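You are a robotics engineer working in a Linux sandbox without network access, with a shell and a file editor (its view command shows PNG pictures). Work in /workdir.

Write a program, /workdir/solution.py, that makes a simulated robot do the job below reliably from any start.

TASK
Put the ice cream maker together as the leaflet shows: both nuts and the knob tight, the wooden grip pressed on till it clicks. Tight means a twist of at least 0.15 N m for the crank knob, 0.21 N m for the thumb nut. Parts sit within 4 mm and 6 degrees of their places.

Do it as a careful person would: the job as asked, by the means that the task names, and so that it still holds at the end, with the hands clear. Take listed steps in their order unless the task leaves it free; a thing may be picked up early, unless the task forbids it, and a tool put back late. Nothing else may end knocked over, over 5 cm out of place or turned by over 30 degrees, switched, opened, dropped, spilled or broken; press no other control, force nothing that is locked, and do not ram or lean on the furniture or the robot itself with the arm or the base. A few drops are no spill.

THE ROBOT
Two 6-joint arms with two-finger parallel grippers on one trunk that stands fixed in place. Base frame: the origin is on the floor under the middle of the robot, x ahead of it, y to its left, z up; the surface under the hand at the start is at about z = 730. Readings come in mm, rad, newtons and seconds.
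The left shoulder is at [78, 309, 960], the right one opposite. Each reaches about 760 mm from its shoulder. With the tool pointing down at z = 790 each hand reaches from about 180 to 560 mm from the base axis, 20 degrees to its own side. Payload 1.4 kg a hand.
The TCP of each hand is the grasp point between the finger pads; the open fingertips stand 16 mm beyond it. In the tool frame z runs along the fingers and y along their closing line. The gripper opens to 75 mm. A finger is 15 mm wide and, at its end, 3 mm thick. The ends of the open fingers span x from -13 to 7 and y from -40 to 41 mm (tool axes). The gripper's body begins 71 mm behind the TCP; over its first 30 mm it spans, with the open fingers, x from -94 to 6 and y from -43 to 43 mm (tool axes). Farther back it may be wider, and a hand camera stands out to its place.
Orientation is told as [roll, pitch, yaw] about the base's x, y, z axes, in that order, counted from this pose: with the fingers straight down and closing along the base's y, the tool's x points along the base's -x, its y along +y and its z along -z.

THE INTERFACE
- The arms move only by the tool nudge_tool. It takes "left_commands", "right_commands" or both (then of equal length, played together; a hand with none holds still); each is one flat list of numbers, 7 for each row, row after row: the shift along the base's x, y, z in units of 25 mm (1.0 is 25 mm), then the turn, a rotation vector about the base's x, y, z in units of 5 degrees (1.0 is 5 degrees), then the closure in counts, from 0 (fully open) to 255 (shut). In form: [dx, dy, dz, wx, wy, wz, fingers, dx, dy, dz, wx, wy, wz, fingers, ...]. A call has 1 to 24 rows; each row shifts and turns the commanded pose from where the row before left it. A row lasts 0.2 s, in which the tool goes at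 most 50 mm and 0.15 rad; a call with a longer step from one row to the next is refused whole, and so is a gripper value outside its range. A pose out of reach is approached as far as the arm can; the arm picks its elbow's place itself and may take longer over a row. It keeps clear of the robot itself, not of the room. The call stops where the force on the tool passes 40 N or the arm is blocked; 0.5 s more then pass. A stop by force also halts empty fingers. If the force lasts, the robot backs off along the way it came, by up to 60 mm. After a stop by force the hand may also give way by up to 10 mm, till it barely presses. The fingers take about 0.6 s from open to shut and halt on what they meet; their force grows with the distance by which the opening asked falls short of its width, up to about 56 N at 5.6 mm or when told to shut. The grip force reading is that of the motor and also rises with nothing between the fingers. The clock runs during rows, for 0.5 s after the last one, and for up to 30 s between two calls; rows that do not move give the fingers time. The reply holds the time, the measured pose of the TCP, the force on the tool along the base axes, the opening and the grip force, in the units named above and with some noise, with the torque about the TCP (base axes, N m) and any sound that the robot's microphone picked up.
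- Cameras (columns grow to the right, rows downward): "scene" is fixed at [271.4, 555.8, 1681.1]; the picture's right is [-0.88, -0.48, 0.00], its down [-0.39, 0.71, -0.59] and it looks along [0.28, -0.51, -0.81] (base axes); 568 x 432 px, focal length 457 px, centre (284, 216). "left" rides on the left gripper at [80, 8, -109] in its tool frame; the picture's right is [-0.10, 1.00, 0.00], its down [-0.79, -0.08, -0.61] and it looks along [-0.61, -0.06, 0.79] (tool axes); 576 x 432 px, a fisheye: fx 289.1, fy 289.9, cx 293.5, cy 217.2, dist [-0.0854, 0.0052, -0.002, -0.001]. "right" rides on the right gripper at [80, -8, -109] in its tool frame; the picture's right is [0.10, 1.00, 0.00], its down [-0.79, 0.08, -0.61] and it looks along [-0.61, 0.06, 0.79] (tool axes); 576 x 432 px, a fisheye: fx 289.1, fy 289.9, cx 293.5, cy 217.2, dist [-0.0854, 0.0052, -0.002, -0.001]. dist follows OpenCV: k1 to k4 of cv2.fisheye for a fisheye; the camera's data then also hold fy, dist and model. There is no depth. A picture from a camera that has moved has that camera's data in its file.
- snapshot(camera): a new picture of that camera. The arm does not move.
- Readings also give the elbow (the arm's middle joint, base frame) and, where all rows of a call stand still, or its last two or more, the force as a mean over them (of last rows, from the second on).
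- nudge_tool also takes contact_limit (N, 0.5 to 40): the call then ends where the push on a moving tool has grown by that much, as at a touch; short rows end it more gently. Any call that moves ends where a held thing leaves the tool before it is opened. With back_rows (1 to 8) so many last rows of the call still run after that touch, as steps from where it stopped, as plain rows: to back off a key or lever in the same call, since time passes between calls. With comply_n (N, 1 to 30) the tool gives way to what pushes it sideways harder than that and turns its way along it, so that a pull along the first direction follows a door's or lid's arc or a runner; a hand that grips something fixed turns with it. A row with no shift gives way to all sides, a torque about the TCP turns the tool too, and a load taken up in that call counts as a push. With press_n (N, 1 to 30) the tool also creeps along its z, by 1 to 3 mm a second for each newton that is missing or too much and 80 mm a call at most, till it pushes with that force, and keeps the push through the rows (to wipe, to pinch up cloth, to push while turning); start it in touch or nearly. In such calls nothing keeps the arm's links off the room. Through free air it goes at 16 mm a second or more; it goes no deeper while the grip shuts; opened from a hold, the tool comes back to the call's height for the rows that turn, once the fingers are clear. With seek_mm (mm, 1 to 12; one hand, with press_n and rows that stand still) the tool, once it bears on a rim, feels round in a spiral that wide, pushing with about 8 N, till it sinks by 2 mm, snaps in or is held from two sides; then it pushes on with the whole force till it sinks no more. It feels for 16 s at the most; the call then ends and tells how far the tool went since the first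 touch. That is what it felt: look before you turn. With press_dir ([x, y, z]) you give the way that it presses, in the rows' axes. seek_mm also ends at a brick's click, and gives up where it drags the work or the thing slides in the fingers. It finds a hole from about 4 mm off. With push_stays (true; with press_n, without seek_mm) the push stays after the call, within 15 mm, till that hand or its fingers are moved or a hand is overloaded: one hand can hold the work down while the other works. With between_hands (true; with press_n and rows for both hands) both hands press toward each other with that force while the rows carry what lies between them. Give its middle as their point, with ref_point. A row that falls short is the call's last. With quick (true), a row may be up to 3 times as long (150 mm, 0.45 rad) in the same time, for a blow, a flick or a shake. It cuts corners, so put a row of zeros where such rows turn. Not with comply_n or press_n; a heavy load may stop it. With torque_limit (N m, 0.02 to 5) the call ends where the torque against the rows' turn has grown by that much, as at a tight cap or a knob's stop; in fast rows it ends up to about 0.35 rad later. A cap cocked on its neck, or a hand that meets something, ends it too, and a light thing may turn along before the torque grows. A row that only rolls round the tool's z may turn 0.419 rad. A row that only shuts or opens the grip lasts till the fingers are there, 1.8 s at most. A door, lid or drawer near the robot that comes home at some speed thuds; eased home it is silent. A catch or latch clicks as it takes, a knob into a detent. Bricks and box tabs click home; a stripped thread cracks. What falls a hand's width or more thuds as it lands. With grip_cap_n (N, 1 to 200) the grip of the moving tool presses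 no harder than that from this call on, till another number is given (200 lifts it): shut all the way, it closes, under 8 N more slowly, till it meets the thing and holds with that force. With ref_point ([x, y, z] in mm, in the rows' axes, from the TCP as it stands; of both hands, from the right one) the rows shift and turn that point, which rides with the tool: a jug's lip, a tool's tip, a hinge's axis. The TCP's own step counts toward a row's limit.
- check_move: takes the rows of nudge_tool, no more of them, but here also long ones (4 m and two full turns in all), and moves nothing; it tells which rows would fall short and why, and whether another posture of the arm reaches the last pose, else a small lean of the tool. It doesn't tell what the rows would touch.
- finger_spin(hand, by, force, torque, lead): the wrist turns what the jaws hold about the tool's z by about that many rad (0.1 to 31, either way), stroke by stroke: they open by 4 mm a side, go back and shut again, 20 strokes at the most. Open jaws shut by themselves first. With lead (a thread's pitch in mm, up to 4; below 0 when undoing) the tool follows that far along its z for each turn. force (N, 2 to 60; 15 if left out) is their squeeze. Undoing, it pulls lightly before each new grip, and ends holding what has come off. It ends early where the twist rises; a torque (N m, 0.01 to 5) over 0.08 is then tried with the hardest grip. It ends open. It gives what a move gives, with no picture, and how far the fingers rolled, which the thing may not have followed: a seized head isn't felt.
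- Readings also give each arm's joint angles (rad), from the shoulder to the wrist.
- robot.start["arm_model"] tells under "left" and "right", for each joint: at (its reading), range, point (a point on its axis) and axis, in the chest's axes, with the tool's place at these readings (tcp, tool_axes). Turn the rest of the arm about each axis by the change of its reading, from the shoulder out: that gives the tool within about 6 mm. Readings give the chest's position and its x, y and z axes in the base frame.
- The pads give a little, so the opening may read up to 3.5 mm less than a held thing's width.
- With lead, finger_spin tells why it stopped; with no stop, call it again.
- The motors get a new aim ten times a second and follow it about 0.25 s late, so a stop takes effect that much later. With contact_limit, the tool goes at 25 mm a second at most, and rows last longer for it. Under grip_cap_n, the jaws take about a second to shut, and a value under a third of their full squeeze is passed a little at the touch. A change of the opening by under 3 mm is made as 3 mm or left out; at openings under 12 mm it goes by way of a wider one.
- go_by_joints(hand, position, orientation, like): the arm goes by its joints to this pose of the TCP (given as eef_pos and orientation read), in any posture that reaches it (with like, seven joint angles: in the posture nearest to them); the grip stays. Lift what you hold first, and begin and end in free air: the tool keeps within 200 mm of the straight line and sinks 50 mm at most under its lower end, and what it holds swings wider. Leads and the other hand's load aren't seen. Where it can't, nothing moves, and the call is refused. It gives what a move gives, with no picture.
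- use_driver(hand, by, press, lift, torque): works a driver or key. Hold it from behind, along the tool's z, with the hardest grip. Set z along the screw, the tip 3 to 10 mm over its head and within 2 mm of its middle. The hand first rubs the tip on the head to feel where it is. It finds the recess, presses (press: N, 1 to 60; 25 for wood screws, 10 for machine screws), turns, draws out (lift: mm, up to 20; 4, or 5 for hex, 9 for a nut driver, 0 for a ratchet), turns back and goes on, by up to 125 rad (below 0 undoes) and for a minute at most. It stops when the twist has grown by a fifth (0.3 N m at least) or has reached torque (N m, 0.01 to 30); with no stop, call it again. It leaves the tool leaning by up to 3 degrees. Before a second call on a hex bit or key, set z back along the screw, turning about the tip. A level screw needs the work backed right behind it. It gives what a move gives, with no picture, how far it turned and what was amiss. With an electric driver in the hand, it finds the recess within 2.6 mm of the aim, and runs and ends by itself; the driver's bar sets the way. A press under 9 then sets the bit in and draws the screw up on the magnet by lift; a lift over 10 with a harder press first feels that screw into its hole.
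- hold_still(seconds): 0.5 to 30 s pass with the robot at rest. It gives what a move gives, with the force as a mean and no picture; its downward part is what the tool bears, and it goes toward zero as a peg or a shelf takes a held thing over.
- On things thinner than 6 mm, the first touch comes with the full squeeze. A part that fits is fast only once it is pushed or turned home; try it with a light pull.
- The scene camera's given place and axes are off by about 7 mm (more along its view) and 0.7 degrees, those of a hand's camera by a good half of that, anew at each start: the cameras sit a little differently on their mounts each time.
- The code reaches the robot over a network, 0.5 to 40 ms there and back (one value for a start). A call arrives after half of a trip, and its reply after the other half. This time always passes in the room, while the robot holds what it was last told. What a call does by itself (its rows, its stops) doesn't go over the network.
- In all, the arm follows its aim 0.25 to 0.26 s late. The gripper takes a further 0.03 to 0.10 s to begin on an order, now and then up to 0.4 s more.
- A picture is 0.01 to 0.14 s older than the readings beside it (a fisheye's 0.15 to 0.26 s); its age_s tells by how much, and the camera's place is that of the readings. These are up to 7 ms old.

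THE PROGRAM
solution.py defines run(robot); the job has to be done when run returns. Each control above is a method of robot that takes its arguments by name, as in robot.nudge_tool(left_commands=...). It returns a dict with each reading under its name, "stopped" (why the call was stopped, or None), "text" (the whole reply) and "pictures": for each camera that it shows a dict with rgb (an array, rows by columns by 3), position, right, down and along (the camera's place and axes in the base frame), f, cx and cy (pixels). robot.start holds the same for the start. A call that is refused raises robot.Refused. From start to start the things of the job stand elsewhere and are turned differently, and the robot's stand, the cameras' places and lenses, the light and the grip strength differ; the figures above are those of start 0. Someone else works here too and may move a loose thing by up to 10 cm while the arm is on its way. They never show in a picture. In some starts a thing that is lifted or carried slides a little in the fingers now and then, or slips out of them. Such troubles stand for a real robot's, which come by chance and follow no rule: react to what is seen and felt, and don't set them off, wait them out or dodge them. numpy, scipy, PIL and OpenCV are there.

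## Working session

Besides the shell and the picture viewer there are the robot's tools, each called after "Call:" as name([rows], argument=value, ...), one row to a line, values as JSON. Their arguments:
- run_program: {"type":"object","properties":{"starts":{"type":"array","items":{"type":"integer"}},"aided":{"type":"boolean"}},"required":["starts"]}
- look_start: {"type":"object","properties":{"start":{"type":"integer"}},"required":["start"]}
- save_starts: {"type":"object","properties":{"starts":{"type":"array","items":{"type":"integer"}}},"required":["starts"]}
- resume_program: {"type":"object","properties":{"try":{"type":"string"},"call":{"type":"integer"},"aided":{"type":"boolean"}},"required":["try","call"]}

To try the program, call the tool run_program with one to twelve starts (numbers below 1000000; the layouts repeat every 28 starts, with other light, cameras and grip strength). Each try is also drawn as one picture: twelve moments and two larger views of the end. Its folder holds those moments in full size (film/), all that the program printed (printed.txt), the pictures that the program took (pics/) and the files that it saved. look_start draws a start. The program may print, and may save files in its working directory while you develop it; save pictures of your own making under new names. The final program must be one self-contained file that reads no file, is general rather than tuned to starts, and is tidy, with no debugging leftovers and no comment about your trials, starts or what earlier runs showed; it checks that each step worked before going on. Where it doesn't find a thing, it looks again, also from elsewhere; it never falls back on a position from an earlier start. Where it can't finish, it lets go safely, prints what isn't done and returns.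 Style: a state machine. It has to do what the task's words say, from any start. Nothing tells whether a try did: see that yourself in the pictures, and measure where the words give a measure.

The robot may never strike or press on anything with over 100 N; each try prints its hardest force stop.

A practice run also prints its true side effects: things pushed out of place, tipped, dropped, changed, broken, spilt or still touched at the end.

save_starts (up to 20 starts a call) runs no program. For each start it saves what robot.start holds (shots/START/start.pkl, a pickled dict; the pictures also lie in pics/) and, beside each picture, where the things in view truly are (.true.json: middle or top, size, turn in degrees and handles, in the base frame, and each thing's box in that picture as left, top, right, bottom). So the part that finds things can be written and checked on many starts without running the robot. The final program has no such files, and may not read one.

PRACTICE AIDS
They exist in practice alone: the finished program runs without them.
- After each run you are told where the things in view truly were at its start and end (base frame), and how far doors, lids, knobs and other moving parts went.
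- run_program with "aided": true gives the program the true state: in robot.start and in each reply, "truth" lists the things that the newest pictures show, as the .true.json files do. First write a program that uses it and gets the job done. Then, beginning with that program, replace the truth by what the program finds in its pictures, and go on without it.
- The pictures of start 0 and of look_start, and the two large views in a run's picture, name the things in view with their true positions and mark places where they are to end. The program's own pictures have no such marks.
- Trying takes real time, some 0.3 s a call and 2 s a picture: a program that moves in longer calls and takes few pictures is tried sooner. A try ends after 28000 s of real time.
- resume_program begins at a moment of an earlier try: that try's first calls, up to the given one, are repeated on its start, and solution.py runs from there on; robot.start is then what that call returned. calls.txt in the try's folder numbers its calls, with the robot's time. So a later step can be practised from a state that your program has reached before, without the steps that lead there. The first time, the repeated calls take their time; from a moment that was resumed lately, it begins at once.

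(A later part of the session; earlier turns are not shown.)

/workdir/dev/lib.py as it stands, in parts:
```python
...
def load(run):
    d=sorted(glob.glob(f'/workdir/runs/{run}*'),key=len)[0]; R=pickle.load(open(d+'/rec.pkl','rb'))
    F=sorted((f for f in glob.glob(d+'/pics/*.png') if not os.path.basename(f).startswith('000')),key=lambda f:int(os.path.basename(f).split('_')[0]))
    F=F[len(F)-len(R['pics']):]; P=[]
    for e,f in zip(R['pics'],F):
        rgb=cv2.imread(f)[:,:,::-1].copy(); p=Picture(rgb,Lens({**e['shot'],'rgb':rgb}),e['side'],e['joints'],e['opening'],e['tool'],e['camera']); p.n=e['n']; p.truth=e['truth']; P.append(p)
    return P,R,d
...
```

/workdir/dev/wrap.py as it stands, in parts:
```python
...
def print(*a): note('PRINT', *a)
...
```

```bash
cd /workdir && cat dev/src/80_skills.py
```

```text
# ------------------------------------------------------------------ skills

BACK = pose((0, 0, -45))
PARK = DEG * vec(-40, -20, 106, 69, 90, 0)
SURVEY = DEG * np.array([
    (-30, 12, 75, 78, 74, 28), (-38, 15, 77, 74, 60, 50), (-43, -40, 111, 74, 68, 56), (16, -11, 99, 81, 78, 29),
    (20, 7, 82, 80, 93, 23), (29, 28, 43, 81, 100, -11), (49, -33, 102, 79, 115, -38), (49, -12, 113, 49, 136, -41),
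    (4, 8, 89, 69, 126, -61), (-24, 22, 55, 77, 99, -75)])


def room_for(world, arm, opening, but=()):
    other = world.rig.other(arm)
    return world.space(arm, opening, but, more=[arm_skin(other, other.joints)])


def travel(world, arm, goal):
    """Takes the arm to a pose of the tool or to joint angles, clear of everything."""
    q = goal if goal.ndim == 1 else arm.angles_for(arm.within_reach(goal))
    if q is None:
        raise Setback(f"a pose is out of the {arm.name} arm's reach")
    if world.load_of(arm):
        arm.swing(*room_for(world, arm, arm.opening).path(q, world.peril), speed=0.5)
    else:
        arm.swing(*room_for(world, arm, 75).path(q, lambda points: 1), speed=0.9)


def park(world, arm):
    if abs(arm.joints - PARK).max() > 5 * DEG:
        travel(world, arm, PARK)


def sweep(world):
    """Pictures of the whole table, from both hands."""
    pictures = []
    for arm in world.rig.arms:
        park(world, world.rig.other(arm))
        for q in SURVEY:
            with suppress(Setback):
                travel(world, arm, q)
                pictures.append(arm.look())
    return pictures


def views(world, point):
    """Pictures of this point: first from where the nearer hand is, then from other sides."""
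    near, far = sorted(world.rig.arms, key=lambda arm: length(arm.pose[:3, 3] - point))
    tools, pictures = [pinch(point, -70, yaw, lean) for yaw in range(0, 360, 20) for lean in (10, 40)], [near.look()]
    yield pictures[0]
    for arm in (near, far, near):
        tools = [tool for tool in tools if length((tool @ arm.mount)[:3, 3] - pictures[-1].eye) > 110]
        index = world.space(arm, 75).station([[tool] for tool in tools])[1]
        if index is not None:
            park(world, world.rig.other(arm))
            travel(world, arm, tools[index])
            pictures.append(arm.look())
            yield pictures[-1]


def rise(arm, height):
    arm.glide(arm.within_reach(raised(arm.pose, height)), speed=0.35)


def close_on(arm, tool, width, force, what):
    """Brings the open fingers to the tool pose and shuts them on a thing of this width."""
    arm.settle(tool, 1.5)
    arm.grip(0, force)
    if not max(width - 5, 0.8) < arm.opening < width + 5:
        raise Setback(f"the fingers have not closed on the {what}")
    arm.held_width = arm.opening


def check_hold(world, part, picture, size):
    arm = part.carrier
    if not see_in_hand(world, part, picture, size) or arm.opening < max(arm.held_width - 3, 0.8):
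        raise Setback(f"the {part.shape.name} has slid in the fingers")


def let_go(arm, height):
    arm.relax()
    arm.grip(arm.opening + 18)
    rise(arm, height)
    arm.grip(75)


def back_off(arm):
    """Lets go and draws the level fingers back."""
    arm.relax()
    arm.grip(arm.opening + 28)
    arm.glide(arm.pose @ BACK)
    arm.grip(75)


def comes_loose(arm):
    """Tugs lightly upward. Returns whether the held part comes along."""
    before = arm.pose
    arm.glide(raised(before, 6))
    return arm.pose[2, 3] - before[2, 3] > 3.5


def lift_of(world, part):
    """How far the part has to rise to be free of the table, or of the assembly."""
    handling = HANDLING[part.shape]
    if apart(part.pose, world.part(TUB).pose) > 125 or part.pose[2, 3] < TABLE + 8:
        return TABLE + handling.lift - part.skin[:, 2].min()
    return apply(world.part(handling.host).pose, handling.seat)[2] + handling.travel + 20 - part.pose[2, 3]


def withdraw(world, arm):
    """Gets a hand clear after a setback. It keeps a part only if that is loose."""
    arm.relax()
    part = world.load_of(arm)
    if part and arm.opening < 0.8:
        part.put(lying(part.shape, part.pose), None)
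        part.lost = True
    elif part and HANDLING[part.shape].twist and not comes_loose(arm):
        part.put(part.pose, world.part(TUB))
    elif part:
        rise(arm, max(lift_of(world, part), 0))
        return
    if arm.closure > 0 and tilt_of(arm.pose) < 105 * DEG:
        back_off(arm)
    elif arm.closure > 0:
        let_go(arm, 45)


def take(world, transfer):
    """Takes a part up, and sees how it sits in the fingers."""
    part, arm, grasp = transfer.part, transfer.arm, transfer.grasp
    handling, hold = HANDLING[part.shape], inverse(part.pose) @ transfer.pick
    arm.ask_width(75)
    travel(world, arm, raised(transfer.pick, handling.lift))
    see_loose(world, part, arm.look())
    arm.ask_width(grasp.opening)
    arm.settle(raised(part.pose @ hold, handling.lift - 15), 2.5, 3)
    close_on(arm, part.pose @ hold, grasp.width, handling.force, part.shape.name)
    slid = (inverse(arm.pose) @ part.pose @ hold)[:3, 3] * (1, 0, 1)
    part.put(arm.pose @ pose(slid) @ inverse(hold), arm)
    if handling.twist and part.pose[2, 3] > TABLE + 180 and not comes_loose(arm):
        raise Setback(f"the {part.shape.name} is on its thread")
    rise(arm, lift_of(world, part))
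    check_hold(world, part, arm.look(), 1.5)


def lower(arm, way, height, push=4.0):
    """Goes down the way, a tool pose for each height, in short legs till the load rests on something.

    Returns the height at which it rests under a light push.
    """
    foot = way(0)[2, 3]
    left = arm.pose[2, 3] - foot
    while left > height + 1:
        step = min(left - height, 8)
        arm.glide(way(left - step), speed=0.2)
        before, left = left, arm.pose[2, 3] - foot
        if before - left < step / 2:
            break
    arm.push(-push * UP)
    return arm.pose[2, 3] - foot


def put_down(world, part, spot):
    """Stands the held part on the table. If its hold is not seen, it is let down by touch alone."""
    arm, lift = part.carrier, HANDLING[part.shape].lift
    spot = lying(part.shape, spot @ inverse(part.shape.rest))
    travel(world, arm, raised(spot @ inverse(part.local), lift))
    seen = see_in_hand(world, part, arm.look(), 0.7)
    tool = arm.within_reach(spot @ inverse(part.local))
    if seen:
        arm.settle(raised(tool, 7), 2)
    if lower(arm, lambda height: raised(tool, height), -2, push=1.5) > (12 if seen else lift):
        raise Setback(f"the {part.shape.name} does not come down on the table")
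    part.put(lying(part.shape, part.pose @ inverse(part.shape.rest)), None)
    let_go(arm, lift)
    see_loose(world, part, arm.look())


def way_to_seat(world, site, part, like):
    """For each height over its seat, the held part's pose. It is turned as nearly like this as it fits."""
    handling = HANDLING[part.shape]
    seat = min(seats_of(world, part, site), key=lambda seat: apart(seat, like))
    turn = yaw_of(like) - yaw_of(seat)
    seat = seat @ upright((0, 0, 0), turn - (wrap(turn, handling.seat_period) if handling.seat_period else 0))
    aside = np.zeros(3)
    if part.shape in (LID, FRAME):
        aside = (apply(world.part(DASHER).pose, 208 * UP) - seat[:3, 3]) * (1, 1, 0)
    return lambda height: moved(seat, height * UP + aside * np.interp(height, (22, handling.travel - 28), (0, 1)))


def next_try(misses, line):
    """The likeliest place of a seat after misses at these places, all in units of its catch.

    It is most in doubt along the level line of sight.
    """
    grid = np.mgrid[-5:5.1:0.2, -5:5.1:0.2, 0:1].T[0]
    squares = (grid @ line / 1.4) ** 2 + (grid @ np.cross(UP, line) / 0.9) ** 2
    chances = np.exp(-squares / 2) + 0.03 * np.exp(-squares / 12)
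    for miss in misses:
        chances *= 1 - 0.7 * np.exp(-length(grid - miss) ** 4)
    return grid.reshape(-1, 3)[ndimage.gaussian_filter(chances, 2.5).argmax()]


def insert(world, site, part, like, takes=lambda: True):
    """Sets the held part on its seat, or on the tip of its thread, and tries anew till it takes."""
    arm, handling = part.carrier, HANDLING[part.shape]
    height, error, misses = handling.travel + 4, 0.0, []
    line = (part.pose - arm.pose @ arm.mount)[:3, 3]

    def sight(size, shift=np.zeros(3), spin=0):
        picture = arm.look()
        check_hold(world, part, picture, 0.5)
        see_seat(world, part, picture, size)
        way, shift = way_to_seat(world, site, part, like), shift + line / line[2] * np.clip(error, -4, 4)
        return lambda height: moved(way(height), shift, handling.spin * spin * UP) @ inverse(part.local)

    arm.settle(arm.within_reach(sight(1.0)(height + 2)), 1.5)
    if handling.twist:
        # A touch on the stud, off its middle, tells the error along the line of sight.
        way = sight(0.4, 4.5 * arm.pose[:3, 1])
        arm.settle(way(height), 0.7)
        error = lower(arm, way, handling.travel - 2) - handling.travel
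        arm.glide(raised(arm.pose, 5))
    for spin in (0,) * 6 + (1, -1, 0, 2, -2, 0) * 3:
        aim = next_try(misses, unit(line * (1, 1, 0)))
        way = sight(0.4, handling.catch * aim, spin)
        arm.settle(way(height), 0.7)
        left = lower(arm, way, handling.stop)
        misses += [aim, *[aim + (arm.pose - way(left))[:3, 3] / handling.catch] * 2]
        if left < handling.stop + handling.slack and takes():
            return
        if handling.twist:
            error += max(left - handling.travel, 0) / 2
        height = min(left + 5, handling.travel + 4)
        arm.glide(way(height))
    raise Setback(f"the {part.shape.name} does not go home")


def is_in_place(world, site, part, eye):
    """Whether the part is on its seat. A picture from this eye tells little along the line of sight."""
    shift, turn = difference(part.pose, way_to_seat(world, site, part, part.pose)(0))
    line = unit(part.pose[:3, 3] - eye)
    leeway = 2.4 if part.shape is CRANK and not world.part(KNOB).fitted else 1
    return length(shift - 0.6 * (shift @ line) * line) < 3 * leeway and length(turn[:2]) < 6 * DEG * leeway


def drag(world, transfer):
    """Pulls the tub over the table by its wall, and watches how it follows."""
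    tub, arm, grasp, end = transfer.part, transfer.arm, transfer.grasp, levelled(transfer.end)
    arm.ask_width(75)
    travel(world, arm, raised(transfer.pick, 50))
    see_assembly(world, arm.look(), spin=1.5)
    arm.ask_width(grasp.opening)
    arm.settle(raised(tub.pose @ grasp.tool, 35), 2.5, 3)
    close_on(arm, tub.pose @ grasp.tool, grasp.width, 200, "tub")
    held, pull = arm.pose, 4.0
    for _ in range(int(apart(tub.pose, end) / 20) + 12):
        start, before = levelled(tub.pose), arm.pose
        shift, turn = difference(end, start)
        stride = np.r_[shift[:2], 0, 100 * turn[2]]
        if length(stride) < 10:
            break
        share = min(1, 35 / length(stride))
        tool = moved(spun(held, start[:3, 3], share * turn[2]), share * shift * (1, 1, 0))
        if arm.angles_for(tool, 2 * DEG) is None:
            break
        drift = unit(stride * (1, 1, 1, 0.6))
        lead = arm.give(pull * drift[:3] + 3 * UP, 60 * pull * drift[3] * UP, at=apply(start, 130 * UP))
        arm.glide(tool, lead=lead)
        shift, turn = difference(arm.pose, before)
        tub.put(moved(spun(tub.pose, before[:3, 3], turn[2]), shift * (1, 1, 0)), None)
        see_assembly(world, arm.look(), 1.5, spin=3)
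        gone = np.r_[(tub.pose - start)[:2, 3], 0, 100 * wrap(yaw_of(tub.pose) - yaw_of(start))] @ unit(stride)
        pull = np.clip(pull + 2.5 * (1 - gone / length(share * stride)), 3, 12)
        held = moved(held, (arm.pose - held)[:3, 3] * (1, 1, 0), difference(arm.pose, held)[1] * UP)
    let_go(arm, 50)
    see_assembly(world, arm.look(), 1.5, spin=3)


def level_crank(world):
    """The crank's pose when it does not droop."""
    return upright(apply(world.part(DASHER).pose, HANDLING[CRANK].seat), yaw_of(world.part(CRANK).pose))


def pin_of(crank):
    """An upright frame at the middle of the pin of a crank in this pose."""
    return levelled(crank @ pose((CRANK_PIN_X, 0, 22)))


def pin_grasp(world, arm):
    """The tool's pose in the pin's frame for holding the crank."""
    crank = world.part(CRANK)
    pin, level = pin_of(crank.pose), pin_of(level_crank(world))
    choices = [[pin @ grasp @ BACK, pin @ grasp, level @ grasp] for grasp in PIN_GRASPS]
    index = world.space(arm, 36, but=[crank, world.part(KNOB)]).station(choices)[1]
    if index is None:
        raise Setback("the crank's pin is out of reach")
    return PIN_GRASPS[index]


def steady_crank(world, arm):
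    """Takes the crank by its pin and holds it level, so that it cannot turn along with the knob."""
    crank, grasp = world.part(CRANK), pin_grasp(world, arm)
    travel(world, arm, pin_of(crank.pose) @ grasp @ BACK)
    picture = arm.look()
    see_assembly(world, picture)
    see_on_tub(world, crank, picture)
    arm.ask_width(36)
    close_on(arm, pin_of(crank.pose) @ grasp, 7.8, 40, "crank's pin")
    crank.put(level_crank(world), crank.carrier)
    arm.settle(pin_of(crank.pose) @ grasp, 3, tries=2)


def free_crank(world, arm):
    crank = world.part(CRANK)
    pin = apply(arm.pose, (0, 0, FINGERTIP - PIN_DEPTH))
    crank.put(upright(crank.pose[:3, 3], bearing(pin - crank.pose[:3, 3])), crank.carrier)
    back_off(arm)


class Screwing:
    """An upright hand that turns a part on its thread, stroke by stroke.

    Angles are the hand's yaw, counted from the direction away from the arm's base.
    A stroke runs from the angle first to the angle last. The other hand holds the crank for the knob.
    """

    def __init__(self, world, site, part, like):
        self.world, self.part, self.handling = world, part, HANDLING[part.shape]
        self.arm, self.other = site.arm, world.rig.other(site.arm)
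        self.seat = lambda: way_to_seat(world, site, part, like)(0)[:3, 3]
        self.outward, self.height = bearing(self.seat() - arm_base(self.arm.side)), self.handling.stop
        self.width = self.handling.grasps[0].width
        beside = self.other.joints
        if part.shape is KNOB and not self.other.closure:
            beside = self.other.angles_for(pin_of(level_crank(world)) @ pin_grasp(world, self.other))
        space = world.space(self.arm, self.width + 16, [*world.assembly(), part], [arm_skin(self.other, beside)])
        angles = np.arange(-140, 141, 4) * DEG
        joints = [self.arm.angles_for(self.at(angle), 3 * DEG) for angle in angles]
        arcs = ndimage.label([q is not None and space.clearance(q) > 6 for q in joints])[0]
        arc = angles[arcs == np.bincount(arcs, arcs > 0).argmax()]
        if not arcs.any() or arc[-1] - arc[0] < 50 * DEG:
            raise Setback(f"there is no room to turn the {part.shape.name}")
        self.first, self.last = arc[-1], arc[0]

    def at(self, angle):
        return pose(self.seat() + (self.height + 6.5 + FINGERTIP) * UP, tool_axes(self.outward + angle))

    @property
    def angle(self):
        return wrap(yaw_of(self.arm.pose) + np.pi - self.outward)

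    def roll(self, end, way=None, push=0.0, speed=1.0, **options):
        """Turns the hand to this angle. Returns whether a torque limit stopped it."""
        arm, angles = self.arm, np.linspace(self.angle, end, int(abs(end - self.angle) / 0.1) + 2)
        aims = arm.aims_along(*map(way or self.at, angles[1:]))
        aims += [jacobian(arm.side, q, forward(arm.side, q)[:3, 3])[2] * -push / STIFFNESS for q in aims]
        return arm.send(arm.paced(aims, speed), **options)

    def steady(self):
        if self.part.shape is KNOB and not self.other.closure:
            steady_crank(self.world, self.other)

    def start(self):
        """Turns the held part onto its thread. Returns whether a light tug leaves it there."""
        self.steady()
        tool, centre, angle = self.arm.pose, self.part.pose[:3, 3], self.angle
        self.roll(max(self.last, angle - np.pi), lambda now: spun(tool, centre, now - angle), push=3, speed=0.6)
        if not comes_loose(self.arm):
            return True
        self.roll(angle, lambda now: spun(raised(tool, 6), centre, now - angle))
        return False

    def regrip(self, angle, force):
        self.arm.glide(self.arm.pose)
        self.arm.grip(self.width + 16)
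        self.roll(angle)
        see_assembly(self.world, self.arm.look(), 0.5)
        close_on(self.arm, self.at(angle), self.width, force, self.part.shape.name)

    def approach(self):
        """Brings the open hand down around the part, which is on its thread."""
        self.steady()
        travel(self.world, self.arm, raised(self.at(self.first), 40))
        picture = self.arm.look()
        see_assembly(self.world, picture)
        if not see_on_tub(self.world, self.part, picture, 1.5):
            self.part.lost = True
            raise Setback(f"the {self.part.shape.name} is not seen on its thread")
        self.height = np.clip(self.part.pose[2, 3] - self.seat()[2], 0, self.handling.stop)
        self.arm.ask_width(self.width + 16)
        self.arm.settle(raised(self.at(self.first), 20), 2)
        self.arm.settle(self.at(self.first), 2)

    def run_down(self):
        """Turns the part with a light grip till it takes some twist, and then tight."""
        margins = itertools.chain((0.12, 0.10, 0.08, 0.06), itertools.repeat(0.04))
        for _ in range(int(10 * 2 * np.pi / (self.first - self.last))):
            self.regrip(self.first, self.handling.force)
            resisted = self.roll(self.last, torque_limit=0.13)
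            self.height = max(self.height - PITCH * (self.first - self.angle) / (2 * np.pi), 0)
            if resisted and self.tighten(self.handling.twist + next(margins)):
                return
        raise Setback(f"the {self.part.shape.name} does not get tight")

    def tighten(self, wanted):
        """Turns on in small steps with the hardest grip. Returns whether this twist was reached."""
        self.regrip(np.clip(self.angle, self.last + 50 * DEG, self.first), 200)
        twist = 0
        for _ in range(14):
            self.roll(self.angle - twist * 1000 / STIFFNESS[5] - 3 * DEG)
            twist = max(self.arm.torque[2] - WRIST_DRAG, 0)
            if twist > wanted:
                return True
        return False


def press_grip(world, grip):
    """Presses on the wooden grip's head with shut fingers, harder and harder till it clicks."""
    head = levelled(grip.pose)
    for pushes, arm in itertools.product(HEAD_PUSHES, world.rig.arms):
        tools = [head @ push for push in pushes]
        cost, index = world.space(arm, 0, but=[grip]).station([[raised(tool, 25), raised(tool, -5)] for tool in tools])
        if cost < 2:
            break
    else:
        raise Setback("the wooden grip's head is out of reach")
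    park(world, world.rig.other(arm))
    travel(world, arm, raised(tools[index], 25))
    picture = arm.look()
    see_seat(world, grip, picture, 1.0)
    if not see(world, grip, picture, spread(2, 2, 1, 0)):
        raise Setback("the wooden grip is not seen on its pin")
    top = apply(grip.pose, 52 * UP)
    tool = moved(tools[index], top - apply(head, 52 * UP))
    arm.grip(0, 30)
    arm.settle(raised(tool, 4), 1)
    lower(arm, lambda height: raised(tool, height), -1)
    for _ in range(8):
        if world.rig.has_heard_click() or arm.force[2] > 30:
            break
        arm.push(-4 * UP)
    arm.relax()
    rise(arm, 25)
    arm.grip(75)
    if not world.rig.has_heard_click():
        raise Setback("the wooden grip has not clicked")
    grip.put(levelled(world.part(CRANK).pose @ pose(HANDLING[GRIP].seat)), grip.carrier)
```

```bash
cd /workdir && cat dev/ed.py dev/m.py dev/p1.py && ls runs | tail -20 && nproc && free -g
```

```text
import glob
def _f(f): return glob.glob(f'/workdir/dev/src/{f}*')[0] if f[0].isdigit() else '/workdir/dev/'+f
def sub(f,a,b):
    f=_f(f); s=open(f).read(); assert s.count(a)==1,(f,s.count(a),a); open(f,'w').write(s.replace(a,b))
def cut(f,a,b,new):
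    f=_f(f); s=open(f).read(); assert s.count(a)==1,(f,s.count(a),a); i=s.index(a); j=s.index(b,i+1) if b else len(s); open(f,'w').write(s[:i]+new+s[j:])
"""m.py run [from call] [to call] [-r keep rolls] [-t keep tub sightings]: compact notes"""
import sys,re,glob
a=[x for x in sys.argv[1:] if not x.startswith('-')]; d=sorted(glob.glob(f'/workdir/runs/{a[0]}*'),key=len)[0]
lo=int(a[1]) if len(a)>1 else 0; hi=int(a[2]) if len(a)>2 else 1e9; rolls=[]
def flush():
    global rolls
    if len(rolls)>5 and '-r' not in sys.argv: print(rolls[0]); print(f'   ..{len(rolls)-4} rolls'); print(*rolls[-3:],sep='\n')
    elif rolls: print(*rolls,sep='\n')
    rolls=[]
for l in open(d+'/notes.txt'):
    m=re.match(r'\[(\d+) \d+s\](.*)',l)
    if not m: print(l.rstrip()[:200]); continue
    n=int(m[1]); t=re.sub(r'\s+',' ',m[2]).replace('[ ','[').replace(' ]',']').strip()
    t=re.sub(r'-?0\.(?=[ \]])','0',t).replace('the commanded pose is now the measured one','').replace('thumb nut','nut')
    if not lo<=n<=hi: continue
    if '-s' in sys.argv and t.startswith(('see','lower','roll','RELEASE','PLAN','INSERT','PUT_DOWN','SCREW','RECOVER','CHECK')) and 'NONE' not in t: continue
    if t.startswith('see tub') and 'NONE' not in t and '-t' not in sys.argv: continue
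    if t.startswith('roll'): rolls.append(f'{n} {t}'); continue
    flush(); print(n,t[:170])
flush()
"""offline dry run of the planner on surveyed worlds"""
exec(open('/workdir/dev/lib.py').read())
ORDER=(CAN,DASHER,LID,FRAME,NUT,NUT,BUSHING,CRANK,KNOB,GRIP)
def lean(T): return round(180-tilt_of(T)/DEG)
def dry(w,out):
    tub=w.part(TUB); site=site_as_it_stands(w) or choose_site(w); first=topview(w,[(TUB,site.pose)],0.3)
    def do(t):
        out.append(f'({t.part.shape.name[-4:].strip()} {t.arm.name[0]}{lean(t.pick)})'); t.part.put(lying(t.part.shape,levelled(t.end@inverse(t.part.shape.rest))),None)
    out.append(f'{site.arm.name[0]}{site.pose[:2,3].round().astype(int)}')
    for k in range(14):
        if site_as_it_stands(w): break
        t=plan_bringing_tub(w,site)
        if not t: raise Setback('tub')
        do(t)
    else: raise Setback('loop')
    site=site_as_it_stands(w); second=topview(w,[],0.3)
    for s in ORDER:
        p=[p for p in w.parts if p.shape is s and not p.fitted][0]
        for k in range(6):
            t=plan_fitting(w,site,p)
            if not t: raise Setback(s.name)
            if t.seats: break
            do(t)
        else: raise Setback('loop')
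        p.put(t.end,tub); p.fitted=True; out.append(f'{t.arm.name[0]}{lean(t.drop)}')
    return first,second
ims=[]
for s in sys.argv[1:]:
    w=world_at(srun(s),65); t0=time.time(); out=[]
    try: ims+=dry(w,out)
    except Setback as e: out+=['FAIL',str(e)]; ims+=[topview(w,[],0.3)]*2
    print(s,'%.0fs'%(time.time()-t0),*out,flush=True)
show(ims,4)
033_start0
033_start1
033_start10
033_start22
033_start25
033_start6
034_start6
035_start6
036_start6
037_start0
037_start1
037_start10
037_start2
037_start22
037_start3
037_start4
037_start5
037_start7
037_start8
038_start5
2
               total        used        free      shared  buff/cache   available
Mem:               3           0           3           0           0           3
Swap:              0           0           0
```

Call:
resume_program(try="037_start8", call=614, aided=true)

```text
start 8: the program ran to its end; ended at 1226 s after 117 calls; force stops 0; side effects: none; picture: runs/039_start8/film.png
truly, at the start (base frame, mm): wooden tub middle [566.0, 175.0, 830.0], turned 120.0 degrees; cream can middle [332.0, 144.0, 802.0], turned 136.0 degrees; dasher middle [558.0, 486.0, 842.0], turned -38.0 degrees; can lid middle [308.0, 324.0, 744.0], turned 113.0 degrees; top frame middle [414.0, -377.0, 744.0], turned -180.0 degrees; white bushing middle [299.0, -120.0, 734.0], turned -14.0 degrees; crank middle [527.0, -141.0, 748.0], turned 86.0 degrees; thumb nut middle [273.0, -247.0, 737.0], turned -151.0 degrees; thumb nut middle [475.0, -61.0, 737.0], turned 85.0 degrees; crank knob middle [266.0, -68.0, 739.0], turned 66.0 degrees; wooden grip middle [360.0, -316.0, 742.0], turned -2.0 degrees
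truly, at the end (base frame, mm): wooden tub middle [356.0, 147.0, 830.0], turned 63.0 degrees; cream can middle [356.0, 147.0, 814.0], turned 126.0 degrees; dasher middle [356.0, 148.0, 858.0], turned -88.0 degrees; can lid middle [356.0, 147.0, 893.0], turned -6.0 degrees; top frame middle [356.0, 147.0, 925.0], turned -117.0 degrees; white bushing middle [299.0, -120.0, 734.0], turned -14.0 degrees; crank middle [527.0, -141.0, 748.0], turned 86.0 degrees; thumb nut middle [405.0, 243.0, 928.0], turned -62.0 degrees; thumb nut middle [307.0, 51.0, 928.0], turned 138.0 degrees; crank knob middle [266.0, -68.0, 739.0], turned 66.0 degrees; wooden grip middle [360.0, -316.0, 742.0], turned -2.0 degrees
calls 731 wall 402 cpu 4 fitted 6
```

```bash
cd /workdir && python3 dev/m.py 039_start8 -r | cut -c1-150
```

```text
0 RESUME 0.00 /workdir/runs/037_start8/state_614.pkl
614 SCREW
618 see nut 0.63/102 [-0.6 0.9 -1.7] [-0.2 0.1 0]
627 roll 116 at 116 h 6.5 Tz -0.01 [0.7 -0.7 0.3] w 43.70
633 roll -124 at -123 h 6.5 Tz 0.09 [-0.2 1.6 0.1] w 26.40
637 roll 116 at 116 h 5.6 Tz 0.01 [-0.5 1.4 -0.5] w 43.40
643 roll -124 at -123 h 5.6 Tz 0.06 [-0.3 1.4 -1.8] w 26.40
647 roll 116 at 116 h 4.8 Tz -0.04 [-1.1 0 0.8] w 43.20
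653 roll -124 at -123 h 4.8 Tz 0.08 [0.8 1.3 -0.7] w 26.40
657 roll 116 at 116 h 4.0 Tz -0.04 [-0.5 -1. 0.3] w 43.40
663 roll -124 at -123 h 4.0 Tz 0.01 [0.8 2.4 -0.8] w 26.40
667 roll 116 at 116 h 3.1 Tz 0.01 [0.8 -0.8 1.5] w 43.40
673 roll -124 at -123 h 3.1 Tz 0.04 [1.5 2.8 -0.9] w 26.40
677 roll 116 at 116 h 2.3 Tz -0.02 [0.8 -0.6 -0.2] w 43.40
683 roll -124 at -123 h 2.3 Tz 0.02 [1. 2.1 -0.5] w 26.40
687 roll 116 at 116 h 1.5 Tz 0.00 [-1.2 -0.1 1.9] w 43.40
693 roll -124 at -123 h 1.5 Tz 0.05 [0.1 1.8 0.5] w 26.40
697 roll 116 at 116 h 0.7 Tz -0.02 [0.3 -0.5 0.7] w 43.20
703 roll -124 at -123 h 0.7 Tz 0.09 [0.9 1.8 -1.2] w 26.40
707 roll 116 at 116 h 0.0 Tz 0.01 [0.1 -0.5 1.3] w 43.40
712 roll -124 at 55 h 0.0 Tz -0.09 [-1.1 0.8 -0.9] w 26.40 STOP
715 roll 55 at 55 h 0.0 Tz 0.00 [3.6 0.7 -1.5] w 43.40
723 roll 52 at 54 h 0.0 Tz 0.24 [-0.3 1.2 -0.6] w 26.40
724 roll 50 at 52 h 0.0 Tz 0.41 [-0.4 0.6 -0.7] w 26.40
728 CHECK
730 see nut 0.61/102 [0 0.4 -0.1] [0 0 0]
731 PLAN
731 truth nut [107.8 -0.1 191.] yaw -125.00 tilt 0
731 truth nut [-107.8 0.1 191.] yaw 75.00 tilt 0
731 FETCH bushing left lean 10 [293. -120] -> [349. 144.]
```

```bash
cd /workdir && cat dev/lib.py && python3 - <<'E'
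import pickle
r=pickle.load(open('/workdir/runs/039_start8/rec.pkl','rb'))
for n,name,kw,e in r['log']:
    if n in (711,712,723,724): print(n,name,{k:v for k,v in kw.items() if 'commands' not in k}, e['stopped'], e['left_torque'])
for t in r['pics'][-1]['truth']: print(t)
E
```

```text
"""dev helpers: loads the final-code modules and adds drawing / parameter fitting"""
import pickle,glob,sys,time,json,os
import numpy as np
for _f in sorted(glob.glob('/workdir/dev/src/*.py')): exec(compile(open(_f).read(),_f,'exec'))
np.set_printoptions(precision=2,suppress=True,linewidth=220)
SIDE={'left':1,'right':-1}
def montage(ims,cols):
    h=max(i.shape[0] for i in ims); w=max(i.shape[1] for i in ims)
    rows=(len(ims)+cols-1)//cols
    M=np.zeros((rows*h,cols*w,3),np.uint8)
    for k,i in enumerate(ims): M[k//cols*h:k//cols*h+i.shape[0],k%cols*w:k%cols*w+i.shape[1]]=i
    return M
def draw(pic,items,scenery=(),size=420,centre=None,half=None,gamma=0.7,fingers=True,label='',step=1,cols=None):
    tr=[]
    for mesh,T in items:
        oth=[(m,t) for m,t in items if m is not mesh or t is not T]
        tr.append(Trace(mesh,T,pic,[*scenery,*oth,*(pic.hand(mesh) if fingers else [])],1500).pixels)
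    P=np.vstack(tr) if tr else np.zeros((0,2))
    if centre is None:
        if len(P)==0: centre,half=vec(288,216),288
        else: centre=(P.min(0)+P.max(0))/2; half=half or (P.max(0)-P.min(0)).max()/2*1.15+8
    s=size/(2*half); A=np.array([[s,0,size/2-s*centre[0]],[0,s,size/2-s*centre[1]]])
    im=cv2.warpAffine((255*(pic.rgb[:,:,::-1]/255)**gamma).astype(np.uint8),A,(size,size),flags=cv2.INTER_CUBIC)
    for k,p in enumerate(tr):
        for u in (p@A[:,:2].T+A[:,2])[::step]: cv2.circle(im,tuple((u*16).round().astype(int)),12,(cols or [(255,0,255),(255,255,0),(0,255,255),(255,80,0)])[k%len(cols or 'abcd')],-1,cv2.LINE_AA,4)
    cv2.putText(im,label,(3,14),0,0.45,(0,255,255),1)
    return im
def show(ims,cols=4,name='a'): cv2.imwrite(f'/workdir/v/{name}.png',montage(ims,cols))
def fitparams(build,P,sig,obs,poses,doubts,reaches=(5,4,3,2.5,2,2,2),scen=None,picdoubt=None):
    """build(P,k)->Mesh for observation k; obs: list of (picture, pose index); poses fitted too"""
    names=list(sig); P=dict(P); P0=dict(P); n=len(names); pri=list(poses); poses=list(poses); m=len(poses)
    for reach in reaches:
        cache={}; Js=[];PL=[];ST=[]
        for k,(pic,g) in enumerate(obs):
            key=round(pic.opening) if build.__code__.co_argcount>1 else 0
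            if key not in cache:
                b=(lambda p:build(p,pic)) if build.__code__.co_argcount>1 else build
                M=b(P); cache[key]=M,np.array([(b({**P,a:P[a]+0.01}).vertices-M.vertices)/0.01 for a in names])
            M,dV=cache[key]; T=poses[g]
            t=Trace(M,T,pic,(scen(k,poses) if scen else pic.hand()),900)
            if len(t.pixels)<4: continue
            X=apply(inverse(T),t.points); a,b=M.vertices[M.edges[:,0]],M.vertices[M.edges[:,1]]
            u=np.clip(((X[:,None]-a)*(b-a)).sum(-1)/((b-a)**2).sum(-1),0,1); e=length(a+u[...,None]*(b-a)-X[:,None]).argmin(1); u=u[np.arange(len(e)),e][:,None]
            D=(dV[:,M.edges[e,0]]*(1-u)+dV[:,M.edges[e,1]]*u)@T[:3,:3].T
            J=np.zeros((len(X),n+6*m)); J[:,:n]=np.einsum('pni,ni->np',D,t.rates[:,:3]); J[:,n+6*g:n+6*g+6]=t.rates
            pl,st=t.peaks(reach); Js.append(J);PL.append(pl);ST.append(st)
        J,pl,st=map(np.vstack,(Js,PL,ST)); import scipy.linalg as sl
        K=sl.block_diag(np.diag([1/sig[a]**2 for a in names]),*[np.linalg.inv(d) for d in doubts])
        gone=np.r_[[P[a]-P0[a] for a in names],np.concatenate([np.concatenate(difference(a,b)) for a,b in zip(poses,pri)])]; x=np.zeros(len(K)); r=np.arange(len(J))
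        for w in np.geomspace(reach/2,max(reach/4,0.6),6):
            lk=st*np.exp(-0.5*((pl-(J@x)[:,None])/w)**2); b=lk.argmax(1); W=J.T*lk[r,b]; H=K+W@J; x=np.linalg.solve(H,W@pl[r,b]-K@gone)
        for i,a in enumerate(names): P[a]+=x[i]
        poses=[moved(T,x[n+6*g:][:3],x[n+6*g:][3:6]) for g,T in enumerate(poses)]
    sd=np.sqrt(np.diag(np.linalg.inv(H)))
    print('support %.2f'%lk.max(1).mean(),' '.join(f'{a}={P[a]:.2f}({sd[i]:.2f})' for i,a in enumerate(names)))
    return P,poses
def old_dataset(run,cache=True):
    f=f'/workdir/runs/{run}/cal.pkl'
    L=[l for l in pickle.load(open(f'/workdir/runs/{run}/log.pkl','rb')) if l['hand']!='scene' and l['tag']!='hand']
    P=[]; truth={}
    for l in L:
        h=l['hand']; s=SIDE[h]; R=l['read']
        q=inverse_kinematics(s,pose(R[h+'_eef_pos'],Rotation.from_euler('xyz',R[h+'_orientation']).as_matrix()@FINGERS_DOWN))
        q=(q+np.delete(R[h+'_joint angles'],2))/2
        qc=inverse_kinematics(s,pose(*l['cmd'][h])) if 'cmd' in l else None
        q=q+sag(s,q,(q-qc) if qc is not None else np.zeros(6)); T=forward(s,q)
        P.append(Picture(l['pic']['rgb'],Lens(l['pic']),s,q,R[h+'_gripper_width'],T,T@nominal_mount(s))); P[-1].tag=l['tag']
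        for t in l['truth'] or []: truth.setdefault((t['name'],tuple(np.round(np.array(t['centre'])/30))),t)
    if cache and os.path.exists(f): res,C=pickle.load(open(f,'rb'))
    else:
        res=calibrate(P); C=[(p.tool,p.camera) for p in P]; pickle.dump((res,C),open(f,'wb'))
    for p,(a,b) in zip(P,C): p.tool,p.camera=a,b
    return P,list(truth.values()),res
def load(run):
    d=sorted(glob.glob(f'/workdir/runs/{run}*'),key=len)[0]; R=pickle.load(open(d+'/rec.pkl','rb'))
    F=sorted((f for f in glob.glob(d+'/pics/*.png') if not os.path.basename(f).startswith('000')),key=lambda f:int(os.path.basename(f).split('_')[0]))
    F=F[len(F)-len(R['pics']):]; P=[]
    for e,f in zip(R['pics'],F):
        rgb=cv2.imread(f)[:,:,::-1].copy(); p=Picture(rgb,Lens({**e['shot'],'rgb':rgb}),e['side'],e['joints'],e['opening'],e['tool'],e['camera']); p.n=e['n']; p.truth=e['truth']; P.append(p)
    return P,R,d
def survey(run,cache=True):
    P,R,d=load(run); P=P[:20]; f=d+'/cal.pkl'; truth={}
    for p in P:
        for t in p.truth or []: truth.setdefault((t['name'],tuple(t['centre'])),t)
    if cache and os.path.exists(f): res,C=pickle.load(open(f,'rb'))
    else:
        res=calibrate(P); C=[(p.tool,p.camera) for p in P]; pickle.dump((res,C),open(f,'wb'))
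    for p,(a,b) in zip(P,C): p.tool,p.camera=a,b
    return P,list(truth.values()),res
def tpose(t):
    T=upright((*t['centre'][:2],TABLE),t['yaw']*DEG); return T
def planeview(pic,T,origin,ux,uy,rx,ry,res,grid=10,gamma=0.7):
    xs=np.arange(rx[0],rx[1],res); ys=np.arange(ry[1],ry[0],-res)
    X=vec(*origin)+xs[None,:,None]*vec(*ux)+ys[:,None,None]*vec(*uy)
    im=cv2.remap((255*(pic.rgb[:,:,::-1]/255)**gamma).astype(np.uint8),pic.project(apply(T,X)).astype(np.float32),None,cv2.INTER_CUBIC)
    for x in range(int(np.ceil(rx[0]/grid)*grid),int(rx[1]),grid):
        u=int((x-rx[0])/res); cv2.putText(im,str(x),(u-8,10),0,0.3,(0,0,255),1)
        for y in range(int(np.ceil(ry[0]/grid)*grid),int(ry[1]),grid): cv2.circle(im,(u,int((ry[1]-y)/res)),1,(255,0,255),-1)
    for y in range(int(np.ceil(ry[0]/grid)*grid),int(ry[1]),grid): cv2.putText(im,str(y),(0,int((ry[1]-y)/res)+3),0,0.3,(0,0,255),1)
    return im
def sideview(pic,T,at,rx,rz,res,grid=10):
    e=apply(inverse(T),pic.eye)-vec(*at); u=unit(np.cross(UP,e)); return planeview(pic,T,at,u,UP,rx,rz,res,grid)
_BUSH=Mesh(lathe((15,0),(15,9),(7,9),(7,0),hollow=True))
def to_truth(P,truth):
    """moves the pictures of a dataset into the truth's frame (yaw and shift from bushing and can)"""
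    A=[];B=[]
    for t in truth:
        m={'cream can':Mesh(lathe((50,0),(50,140),(48.5,140),(48.5,2))),'white bushing':_BUSH}.get(t['name'])
        if m is None: continue
        T=tpose(t); c=vec(*t['centre']); pics=sorted([p for p in P if p.sees(c[None],p.hand())[0]],key=lambda p:length(p.eye-c))[:12]
        r=max((fit(m,moved(T,(dx,dy,-4)),spread(6,4),pics) for dx in (-12,0,12) for dy in (-14,0,14)),key=lambda r:r.support)
        A.append(r.pose[:3,3]); B.append(T[:3,3])
        if m is _BUSH: k=len(A)-1
    a=wrap(bearing(B[1]-B[0])-bearing(A[1]-A[0])); G=pose(B[k]-rot_z(a)@A[k],rot_z(a))
    return G
def in_truth(run):
    P,truth,res=survey(run) if run[:3]>'011' else old_dataset(run); f=glob.glob(f'/workdir/runs/{run}')[0]+'/G.pkl'
    if not os.path.exists(f): pickle.dump(to_truth(P,truth),open(f,'wb'))
    G=pickle.load(open(f,'rb'))
    for p in P: p.tool,p.camera=G@p.tool,G@p.camera
    return P,truth,G
class _Rb:
    Refused=RuntimeError
    def __init__(s,start): s.start=start; s.n=0
def world_at(run,n):
    d=sorted(glob.glob(f'/workdir/runs/{run}*'),key=len)[0]; R=pickle.load(open(d+'/rec.pkl','rb'))
    e=[l[3] for l in R['log'] if l[0]<=n and 'left_eef_pos' in l[3]][-1]
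    w=World(Rig(_Rb(e))); g=dict(globals()); src=open('/workdir/dev/wrap.py').read(); g['_pickle']=pickle
    exec(src[src.index('def restore'):src.index('def _wrap_state')],g); g['restore'](w,f'{d}/state_{n}.pkl'); return w
SH={s.name:s for s in list(globals().values()) if isinstance(s,Shape)}
def pic_at(run,n):
    P,R,d=load(run); k=[i for i,p in enumerate(P) if p.n>=n][0]; p=P[k]; p.e=R['pics'][k]; return p
def shot(run,n,names=None,over=True,**kw):
    """picture n with the fits made in it (or the believed poses of the named parts)"""
    p=pic_at(run,n); F={f[0]:f[2] for f in p.e['fits']}
    items=[(SH[a].mesh,T) for a,T in F.items() if not names or a in names]+[(SH[a].mesh,T) for a,_,_,T in p.e['parts'] if names and a in names and a not in F]
    if 'at' in kw:
        nm,pt=kw.pop('at'); T=F.get(nm,[T for a,_,_,T in p.e['parts'] if a==nm][0]); kw['centre']=p.project(apply(T,pt))
    return draw(p,items if over else [],label=f'{n}',**kw)
def replay(run,side='left',aim0=None):
    """motor angles, aims (by summing the rows), wrench for each call"""
    d=sorted(glob.glob(f'/workdir/runs/{run}*'),key=len)[0]; R=pickle.load(open(d+'/rec.pkl','rb')); out=[]; s=SIDE[side]; C=None if aim0 is None else forward(s,aim0)
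    for n,name,kw,e in R['log']:
        if 'left_eef_pos' not in e: continue
        a=Rig(_Rb(e)).arms[side=='right']
        if name=='nudge_tool' and side+'_commands' in kw and C is not None:
            for r in np.reshape(kw[side+'_commands'],(-1,7)): C=moved(C,r[:3]*25,r[3:6]*5*DEG)
        if C is None or e['stopped'] or 'press_n' in kw: C=forward(s,a.motors)
        out.append((n,name,a.motors,inverse_kinematics(s,C),np.r_[a.force,a.torque],e))
    return out
TRUE_NAME={'wooden tub':'tub','cream can':'can','dasher':'dasher','can lid':'lid','top frame':'top frame','thumb nut':'thumb nut','white bushing':'bushing','crank':'crank','crank knob':'knob','wooden grip':'wooden grip'}
def truths(s):
    th={}
    for k in (s%28,s%28+28):
        for f in glob.glob(f'/workdir/shots/{k}/pics/000_*.true.json'):
            for t in json.load(open(f))['things']:
                if not any(o['name']==t['name'] and length(vec(*o['centre'])-t['centre'])<15 for o in th.values()): th[len(th)]=t
    return list(th.values())
def topview(w,extra=(),scale=0.5,label=''):
    im=np.full((int(900*scale),int(1500*scale),3),255,np.uint8); px=lambda P:np.int32(np.c_[(850-P[:,1])*scale,(900-P[:,0])*scale])
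    cv2.polylines(im,[px(apply(w.table,TABLE_TOP.mesh.vertices[4:8]))],True,(150,150,150))
    for p in w.parts:
        for u in px(p.skin[::3]): cv2.circle(im,tuple(u),0,(200,80,0))
    for u in px(w.clutter): cv2.circle(im,tuple(u),1,(0,160,0))
    for s in (1,-1):
        for r in (5,340,488): cv2.circle(im,tuple(px(arm_base(s)[None])[0]),int(r*scale),(200,200,200))
    for shape,T in extra:
        for u in px(apply(T,shape.mesh.skin(4))[::3]): cv2.circle(im,tuple(u),0,(0,0,255))
    cv2.putText(im,label,(3,14),0,0.5,(0,0,0),1); return im
def srun(s): return [os.path.basename(d) for d in sorted(glob.glob(f'/workdir/runs/03[01]_start{s}')+glob.glob(f'/workdir/runs/029_start{s}'))][-1]
711 nudge_tool {'grip_cap_n': 35} None [0.04, -0.21, 0.01]
712 nudge_tool {'torque_limit': 0.13} stopped in row 10 (left hand): the torque grew by the amount asked; the commanded pose is now the measured one [-0.06, -0.06, -0.09]
723 nudge_tool {} None [0.13, 0.05, 0.24]
724 nudge_tool {} None [0.03, -0.08, 0.41]
{'name': 'wooden tub', 'centre': [356.0, 147.0, 830.0], 'size': [248.0, 187.0, 201.0], 'yaw': 63.0, 'tilt': 0, 'foot_top_z': [730.0, 931.0]}
{'name': 'cream can', 'centre': [356.0, 147.0, 814.0], 'size': [100.0, 100.0, 145.0], 'yaw': 126.0, 'tilt': 0, 'foot_top_z': [742.0, 887.0]}
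{'name': 'dasher', 'centre': [356.0, 148.0, 858.0], 'size': [89.0, 89.0, 224.0], 'yaw': -88.0, 'tilt': 0, 'foot_top_z': [746.0, 970.0]}
{'name': 'can lid', 'centre': [356.0, 147.0, 893.0], 'size': [108.0, 108.0, 28.0], 'yaw': -6.0, 'tilt': 0, 'foot_top_z': [879.0, 907.0]}
{'name': 'top frame', 'centre': [356.0, 147.0, 925.0], 'size': [248.0, 36.0, 28.0], 'yaw': -117.0, 'tilt': 0, 'foot_top_z': [911.0, 939.0]}
{'name': 'white bushing', 'centre': [299.0, -120.0, 734.0], 'size': [30.0, 30.0, 9.0], 'yaw': -14.0, 'tilt': 0, 'foot_top_z': [730.0, 739.0]}
{'name': 'crank', 'centre': [527.0, -141.0, 748.0], 'size': [94.0, 24.0, 36.0], 'yaw': 86.0, 'tilt': 0, 'foot_top_z': [730.0, 766.0]}
{'name': 'thumb nut', 'centre': [405.0, 243.0, 928.0], 'size': [28.0, 28.0, 14.0], 'yaw': -62.0, 'tilt': 0, 'foot_top_z': [921.0, 935.0]}
{'name': 'thumb nut', 'centre': [307.0, 51.0, 928.0], 'size': [28.0, 28.0, 14.0], 'yaw': 138.0, 'tilt': 0, 'foot_top_z': [921.0, 935.0]}
{'name': 'crank knob', 'centre': [266.0, -68.0, 739.0], 'size': [24.0, 24.0, 19.0], 'yaw': 66.0, 'tilt': 0, 'foot_top_z': [730.0, 749.0]}
{'name': 'wooden grip', 'centre': [360.0, -316.0, 742.0], 'size': [26.0, 26.0, 52.0], 'yaw': -2.0, 'tilt': 87, 'foot_top_z': [728.0, 757.0]}
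```

Call:
resume_program(try="037_start2", call=872, aided=true)

```text
start 2: the program ran to its end; ended at 1476 s after 25 calls; force stops 0; side effects: none; picture: runs/040_start2/film.png
truly, at the start (base frame, mm): wooden tub middle [537.0, 237.0, 830.0], turned 100.0 degrees; cream can middle [319.0, 215.0, 802.0], turned -81.0 degrees; dasher middle [551.0, 471.0, 842.0], turned 153.0 degrees; can lid middle [316.0, 394.0, 744.0], turned -65.0 degrees; top frame middle [535.0, -184.0, 744.0], turned -96.0 degrees; white bushing middle [557.0, 38.0, 734.0], turned -13.0 degrees; crank middle [617.0, -175.0, 748.0], turned 62.0 degrees; thumb nut middle [306.0, 48.0, 737.0], turned -93.0 degrees; thumb nut middle [321.0, -227.0, 737.0], turned -152.0 degrees; crank knob middle [362.0, 8.0, 739.0], turned -100.0 degrees; wooden grip middle [439.0, -49.0, 742.0], turned 104.0 degrees
truly, at the end (base frame, mm): wooden tub middle [409.0, 217.0, 830.0], turned 75.0 degrees; cream can middle [409.0, 217.0, 814.0], turned -81.0 degrees; dasher middle [410.0, 217.0, 858.0], turned 119.0 degrees; can lid middle [410.0, 217.0, 893.0], turned 119.0 degrees; top frame middle [409.0, 217.0, 925.0], turned -106.0 degrees; white bushing middle [410.0, 218.0, 943.0], turned -59.0 degrees; crank middle [377.0, 200.0, 962.0], turned -151.0 degrees; thumb nut middle [380.0, 113.0, 928.0], turned 22.0 degrees; thumb nut middle [438.0, 321.0, 928.0], turned -73.0 degrees; crank knob middle [362.0, 8.0, 739.0], turned -100.0 degrees; wooden grip middle [439.0, -49.0, 742.0], turned 104.0 degrees
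calls 897 wall 42 cpu 4 fitted 8
```

```bash
cd /workdir && python3 dev/m.py 040_start2 -r | cut -c1-150; (python3 dev/p1.py $(seq 0 27) > v/p1.txt 2>&1 &) ; python3 dev/m.py 037_start2 860 | cut -c1-130 | tail -50
```

```text
0 RESUME 0.00 /workdir/runs/037_start2/state_872.pkl
872 INSERT
876 see crank 0.40/491 0.42/471 [-0.2 0 -0.1] [0.3 0 -0.2]
876 see dasher 0.60/8 [0 -0.1 0] [0.1 0 0.2] NONE
881 see crank 0.39/492 0.42/465 [-0.1 0 0.2] [0 0 0]
881 see dasher 0.00/0 0.00/0 [0 0 0] [0 0 0] NONE
890 lower from 24.7 to -1.3 (0.0) in 5 [0.3 -1.1] [-0.1 0 -0.1]
894 CHECK
896 see crank 0.56/359 [-2.4 -2.2 2.1] [-3. 4.2 0.9]
897 PLAN
897 truth crank [-24.7 26.5 214.] yaw -226.00 tilt 10
897 FETCH knob left lean 0 [357. 19.] -> [395. 231.]
992 see dasher 0.00/0 0.00/0 [0 0 0] [0 0 0] NONE
999 lower from 17.1 to 11.9 (0.0) in 3 [1.8 1.3] [-0.3 -1.1 0.1]
1002 see crank 0.47/507 0.47/507 [-0.4 -0.4 0.1] [-0.4 0.3 -0.1]
1002 see dasher 0.00/0 0.00/0 [0 0 0] [0 0 0] NONE
1008 lower from 16.8 to 12.4 (0.0) in 2 [1.4 -0.6] [0 -0.7 -0.1]
1011 see crank 0.45/506 0.45/477 [0 0 0] [0.1 0 0]
1011 see dasher 0.00/0 0.00/0 [0 0 0] [0 0 0] NONE
1017 lower from 16.9 to 12.5 (0.0) in 2 [-2.8 0.4] [-0.3 -0.2 0.1]
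1020 see crank 0.45/504 0.48/509 [0.5 0.3 0.4] [0.4 -0.5 0.1]
1020 see dasher 0.00/0 0.00/0 [0 0 0] [0 0 0] NONE
1026 lower from 17.3 to 12.8 (0.0) in 2 [-2.3 -0.3] [-0.4 -0.1 0.1]
1029 see crank 0.45/505 0.48/507 [0 -0.1 0] [0 0 0]
1029 see dasher 0.00/0 0.00/0 [0 0 0] [0 0 0] NONE
1036 lower from 17.9 to 12.1 (0.0) in 3 [-2.3 -0.4] [-0.3 -0.6 0]
1039 see crank 0.46/506 0.47/507 [0 0 0.3] [0 -0.1 0]
1039 see dasher 0.00/0 0.00/0 [0 0 0] [0 0 0] NONE
1045 lower from 17.1 to 12.7 (0.0) in 2 [-1.5 -0.5] [-0.2 -0.1 -0.1]
1048 see crank 0.47/509 0.46/509 [-0.6 -0.3 -0.4] [-0.3 0.7 -0.1]
1048 see dasher 0.00/0 0.00/0 [0 0 0] [0 0 0] NONE
1055 lower from 18.3 to 12.1 (0.0) in 3 [1.2 -0.1] [-0.2 -1.2 0]
1058 see crank 0.46/507 0.46/506 [0.1 0.1 -0.1] [0 -0.1 0]
1058 see dasher 0.00/0 0.00/0 [0 0 0] [0 0 0] NONE
1064 lower from 16.4 to 11.9 (0.0) in 2 [-0.5 -1.5] [-0.3 0 0]
1067 see crank 0.43/507 0.44/510 [-0.1 -0.2 0] [-0.2 0.1 -0.1]
1067 see dasher 0.00/0 0.00/0 [0 0 0] [0 0 0] NONE
1073 lower from 16.3 to 12.5 (0.0) in 2 [-2.8 0.5] [-0.1 -0.5 -0.1]
1074 at insert:2256 insert:1920
1074 PRINT Setback: the crank does not go home.
1074 RECOVER
1077 PLAN
1077 at plan:2210 begin:2228
1077 PRINT Setback: no way is found to go on.
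1077 RECOVER
1080 PLAN
1080 at plan:2210 begin:2228
1080 PRINT Setback: no way is found to go on.
1080 RECOVER
1083 PLAN
1083 at plan:2210 begin:2228
1083 PRINT Setback: no way is found to go on.
1083 RECOVER
1086 PLAN
1086 at plan:2210 begin:2228
1086 PRINT Setback: no way is found to go on.
1086 RECOVER
1089 PLAN
1089 at plan:2210 begin:2228
1089 PRINT Setback: no way is found to go on.
1089 FINISH
1093 PRINT Not done: crank, knob, wooden grip
```

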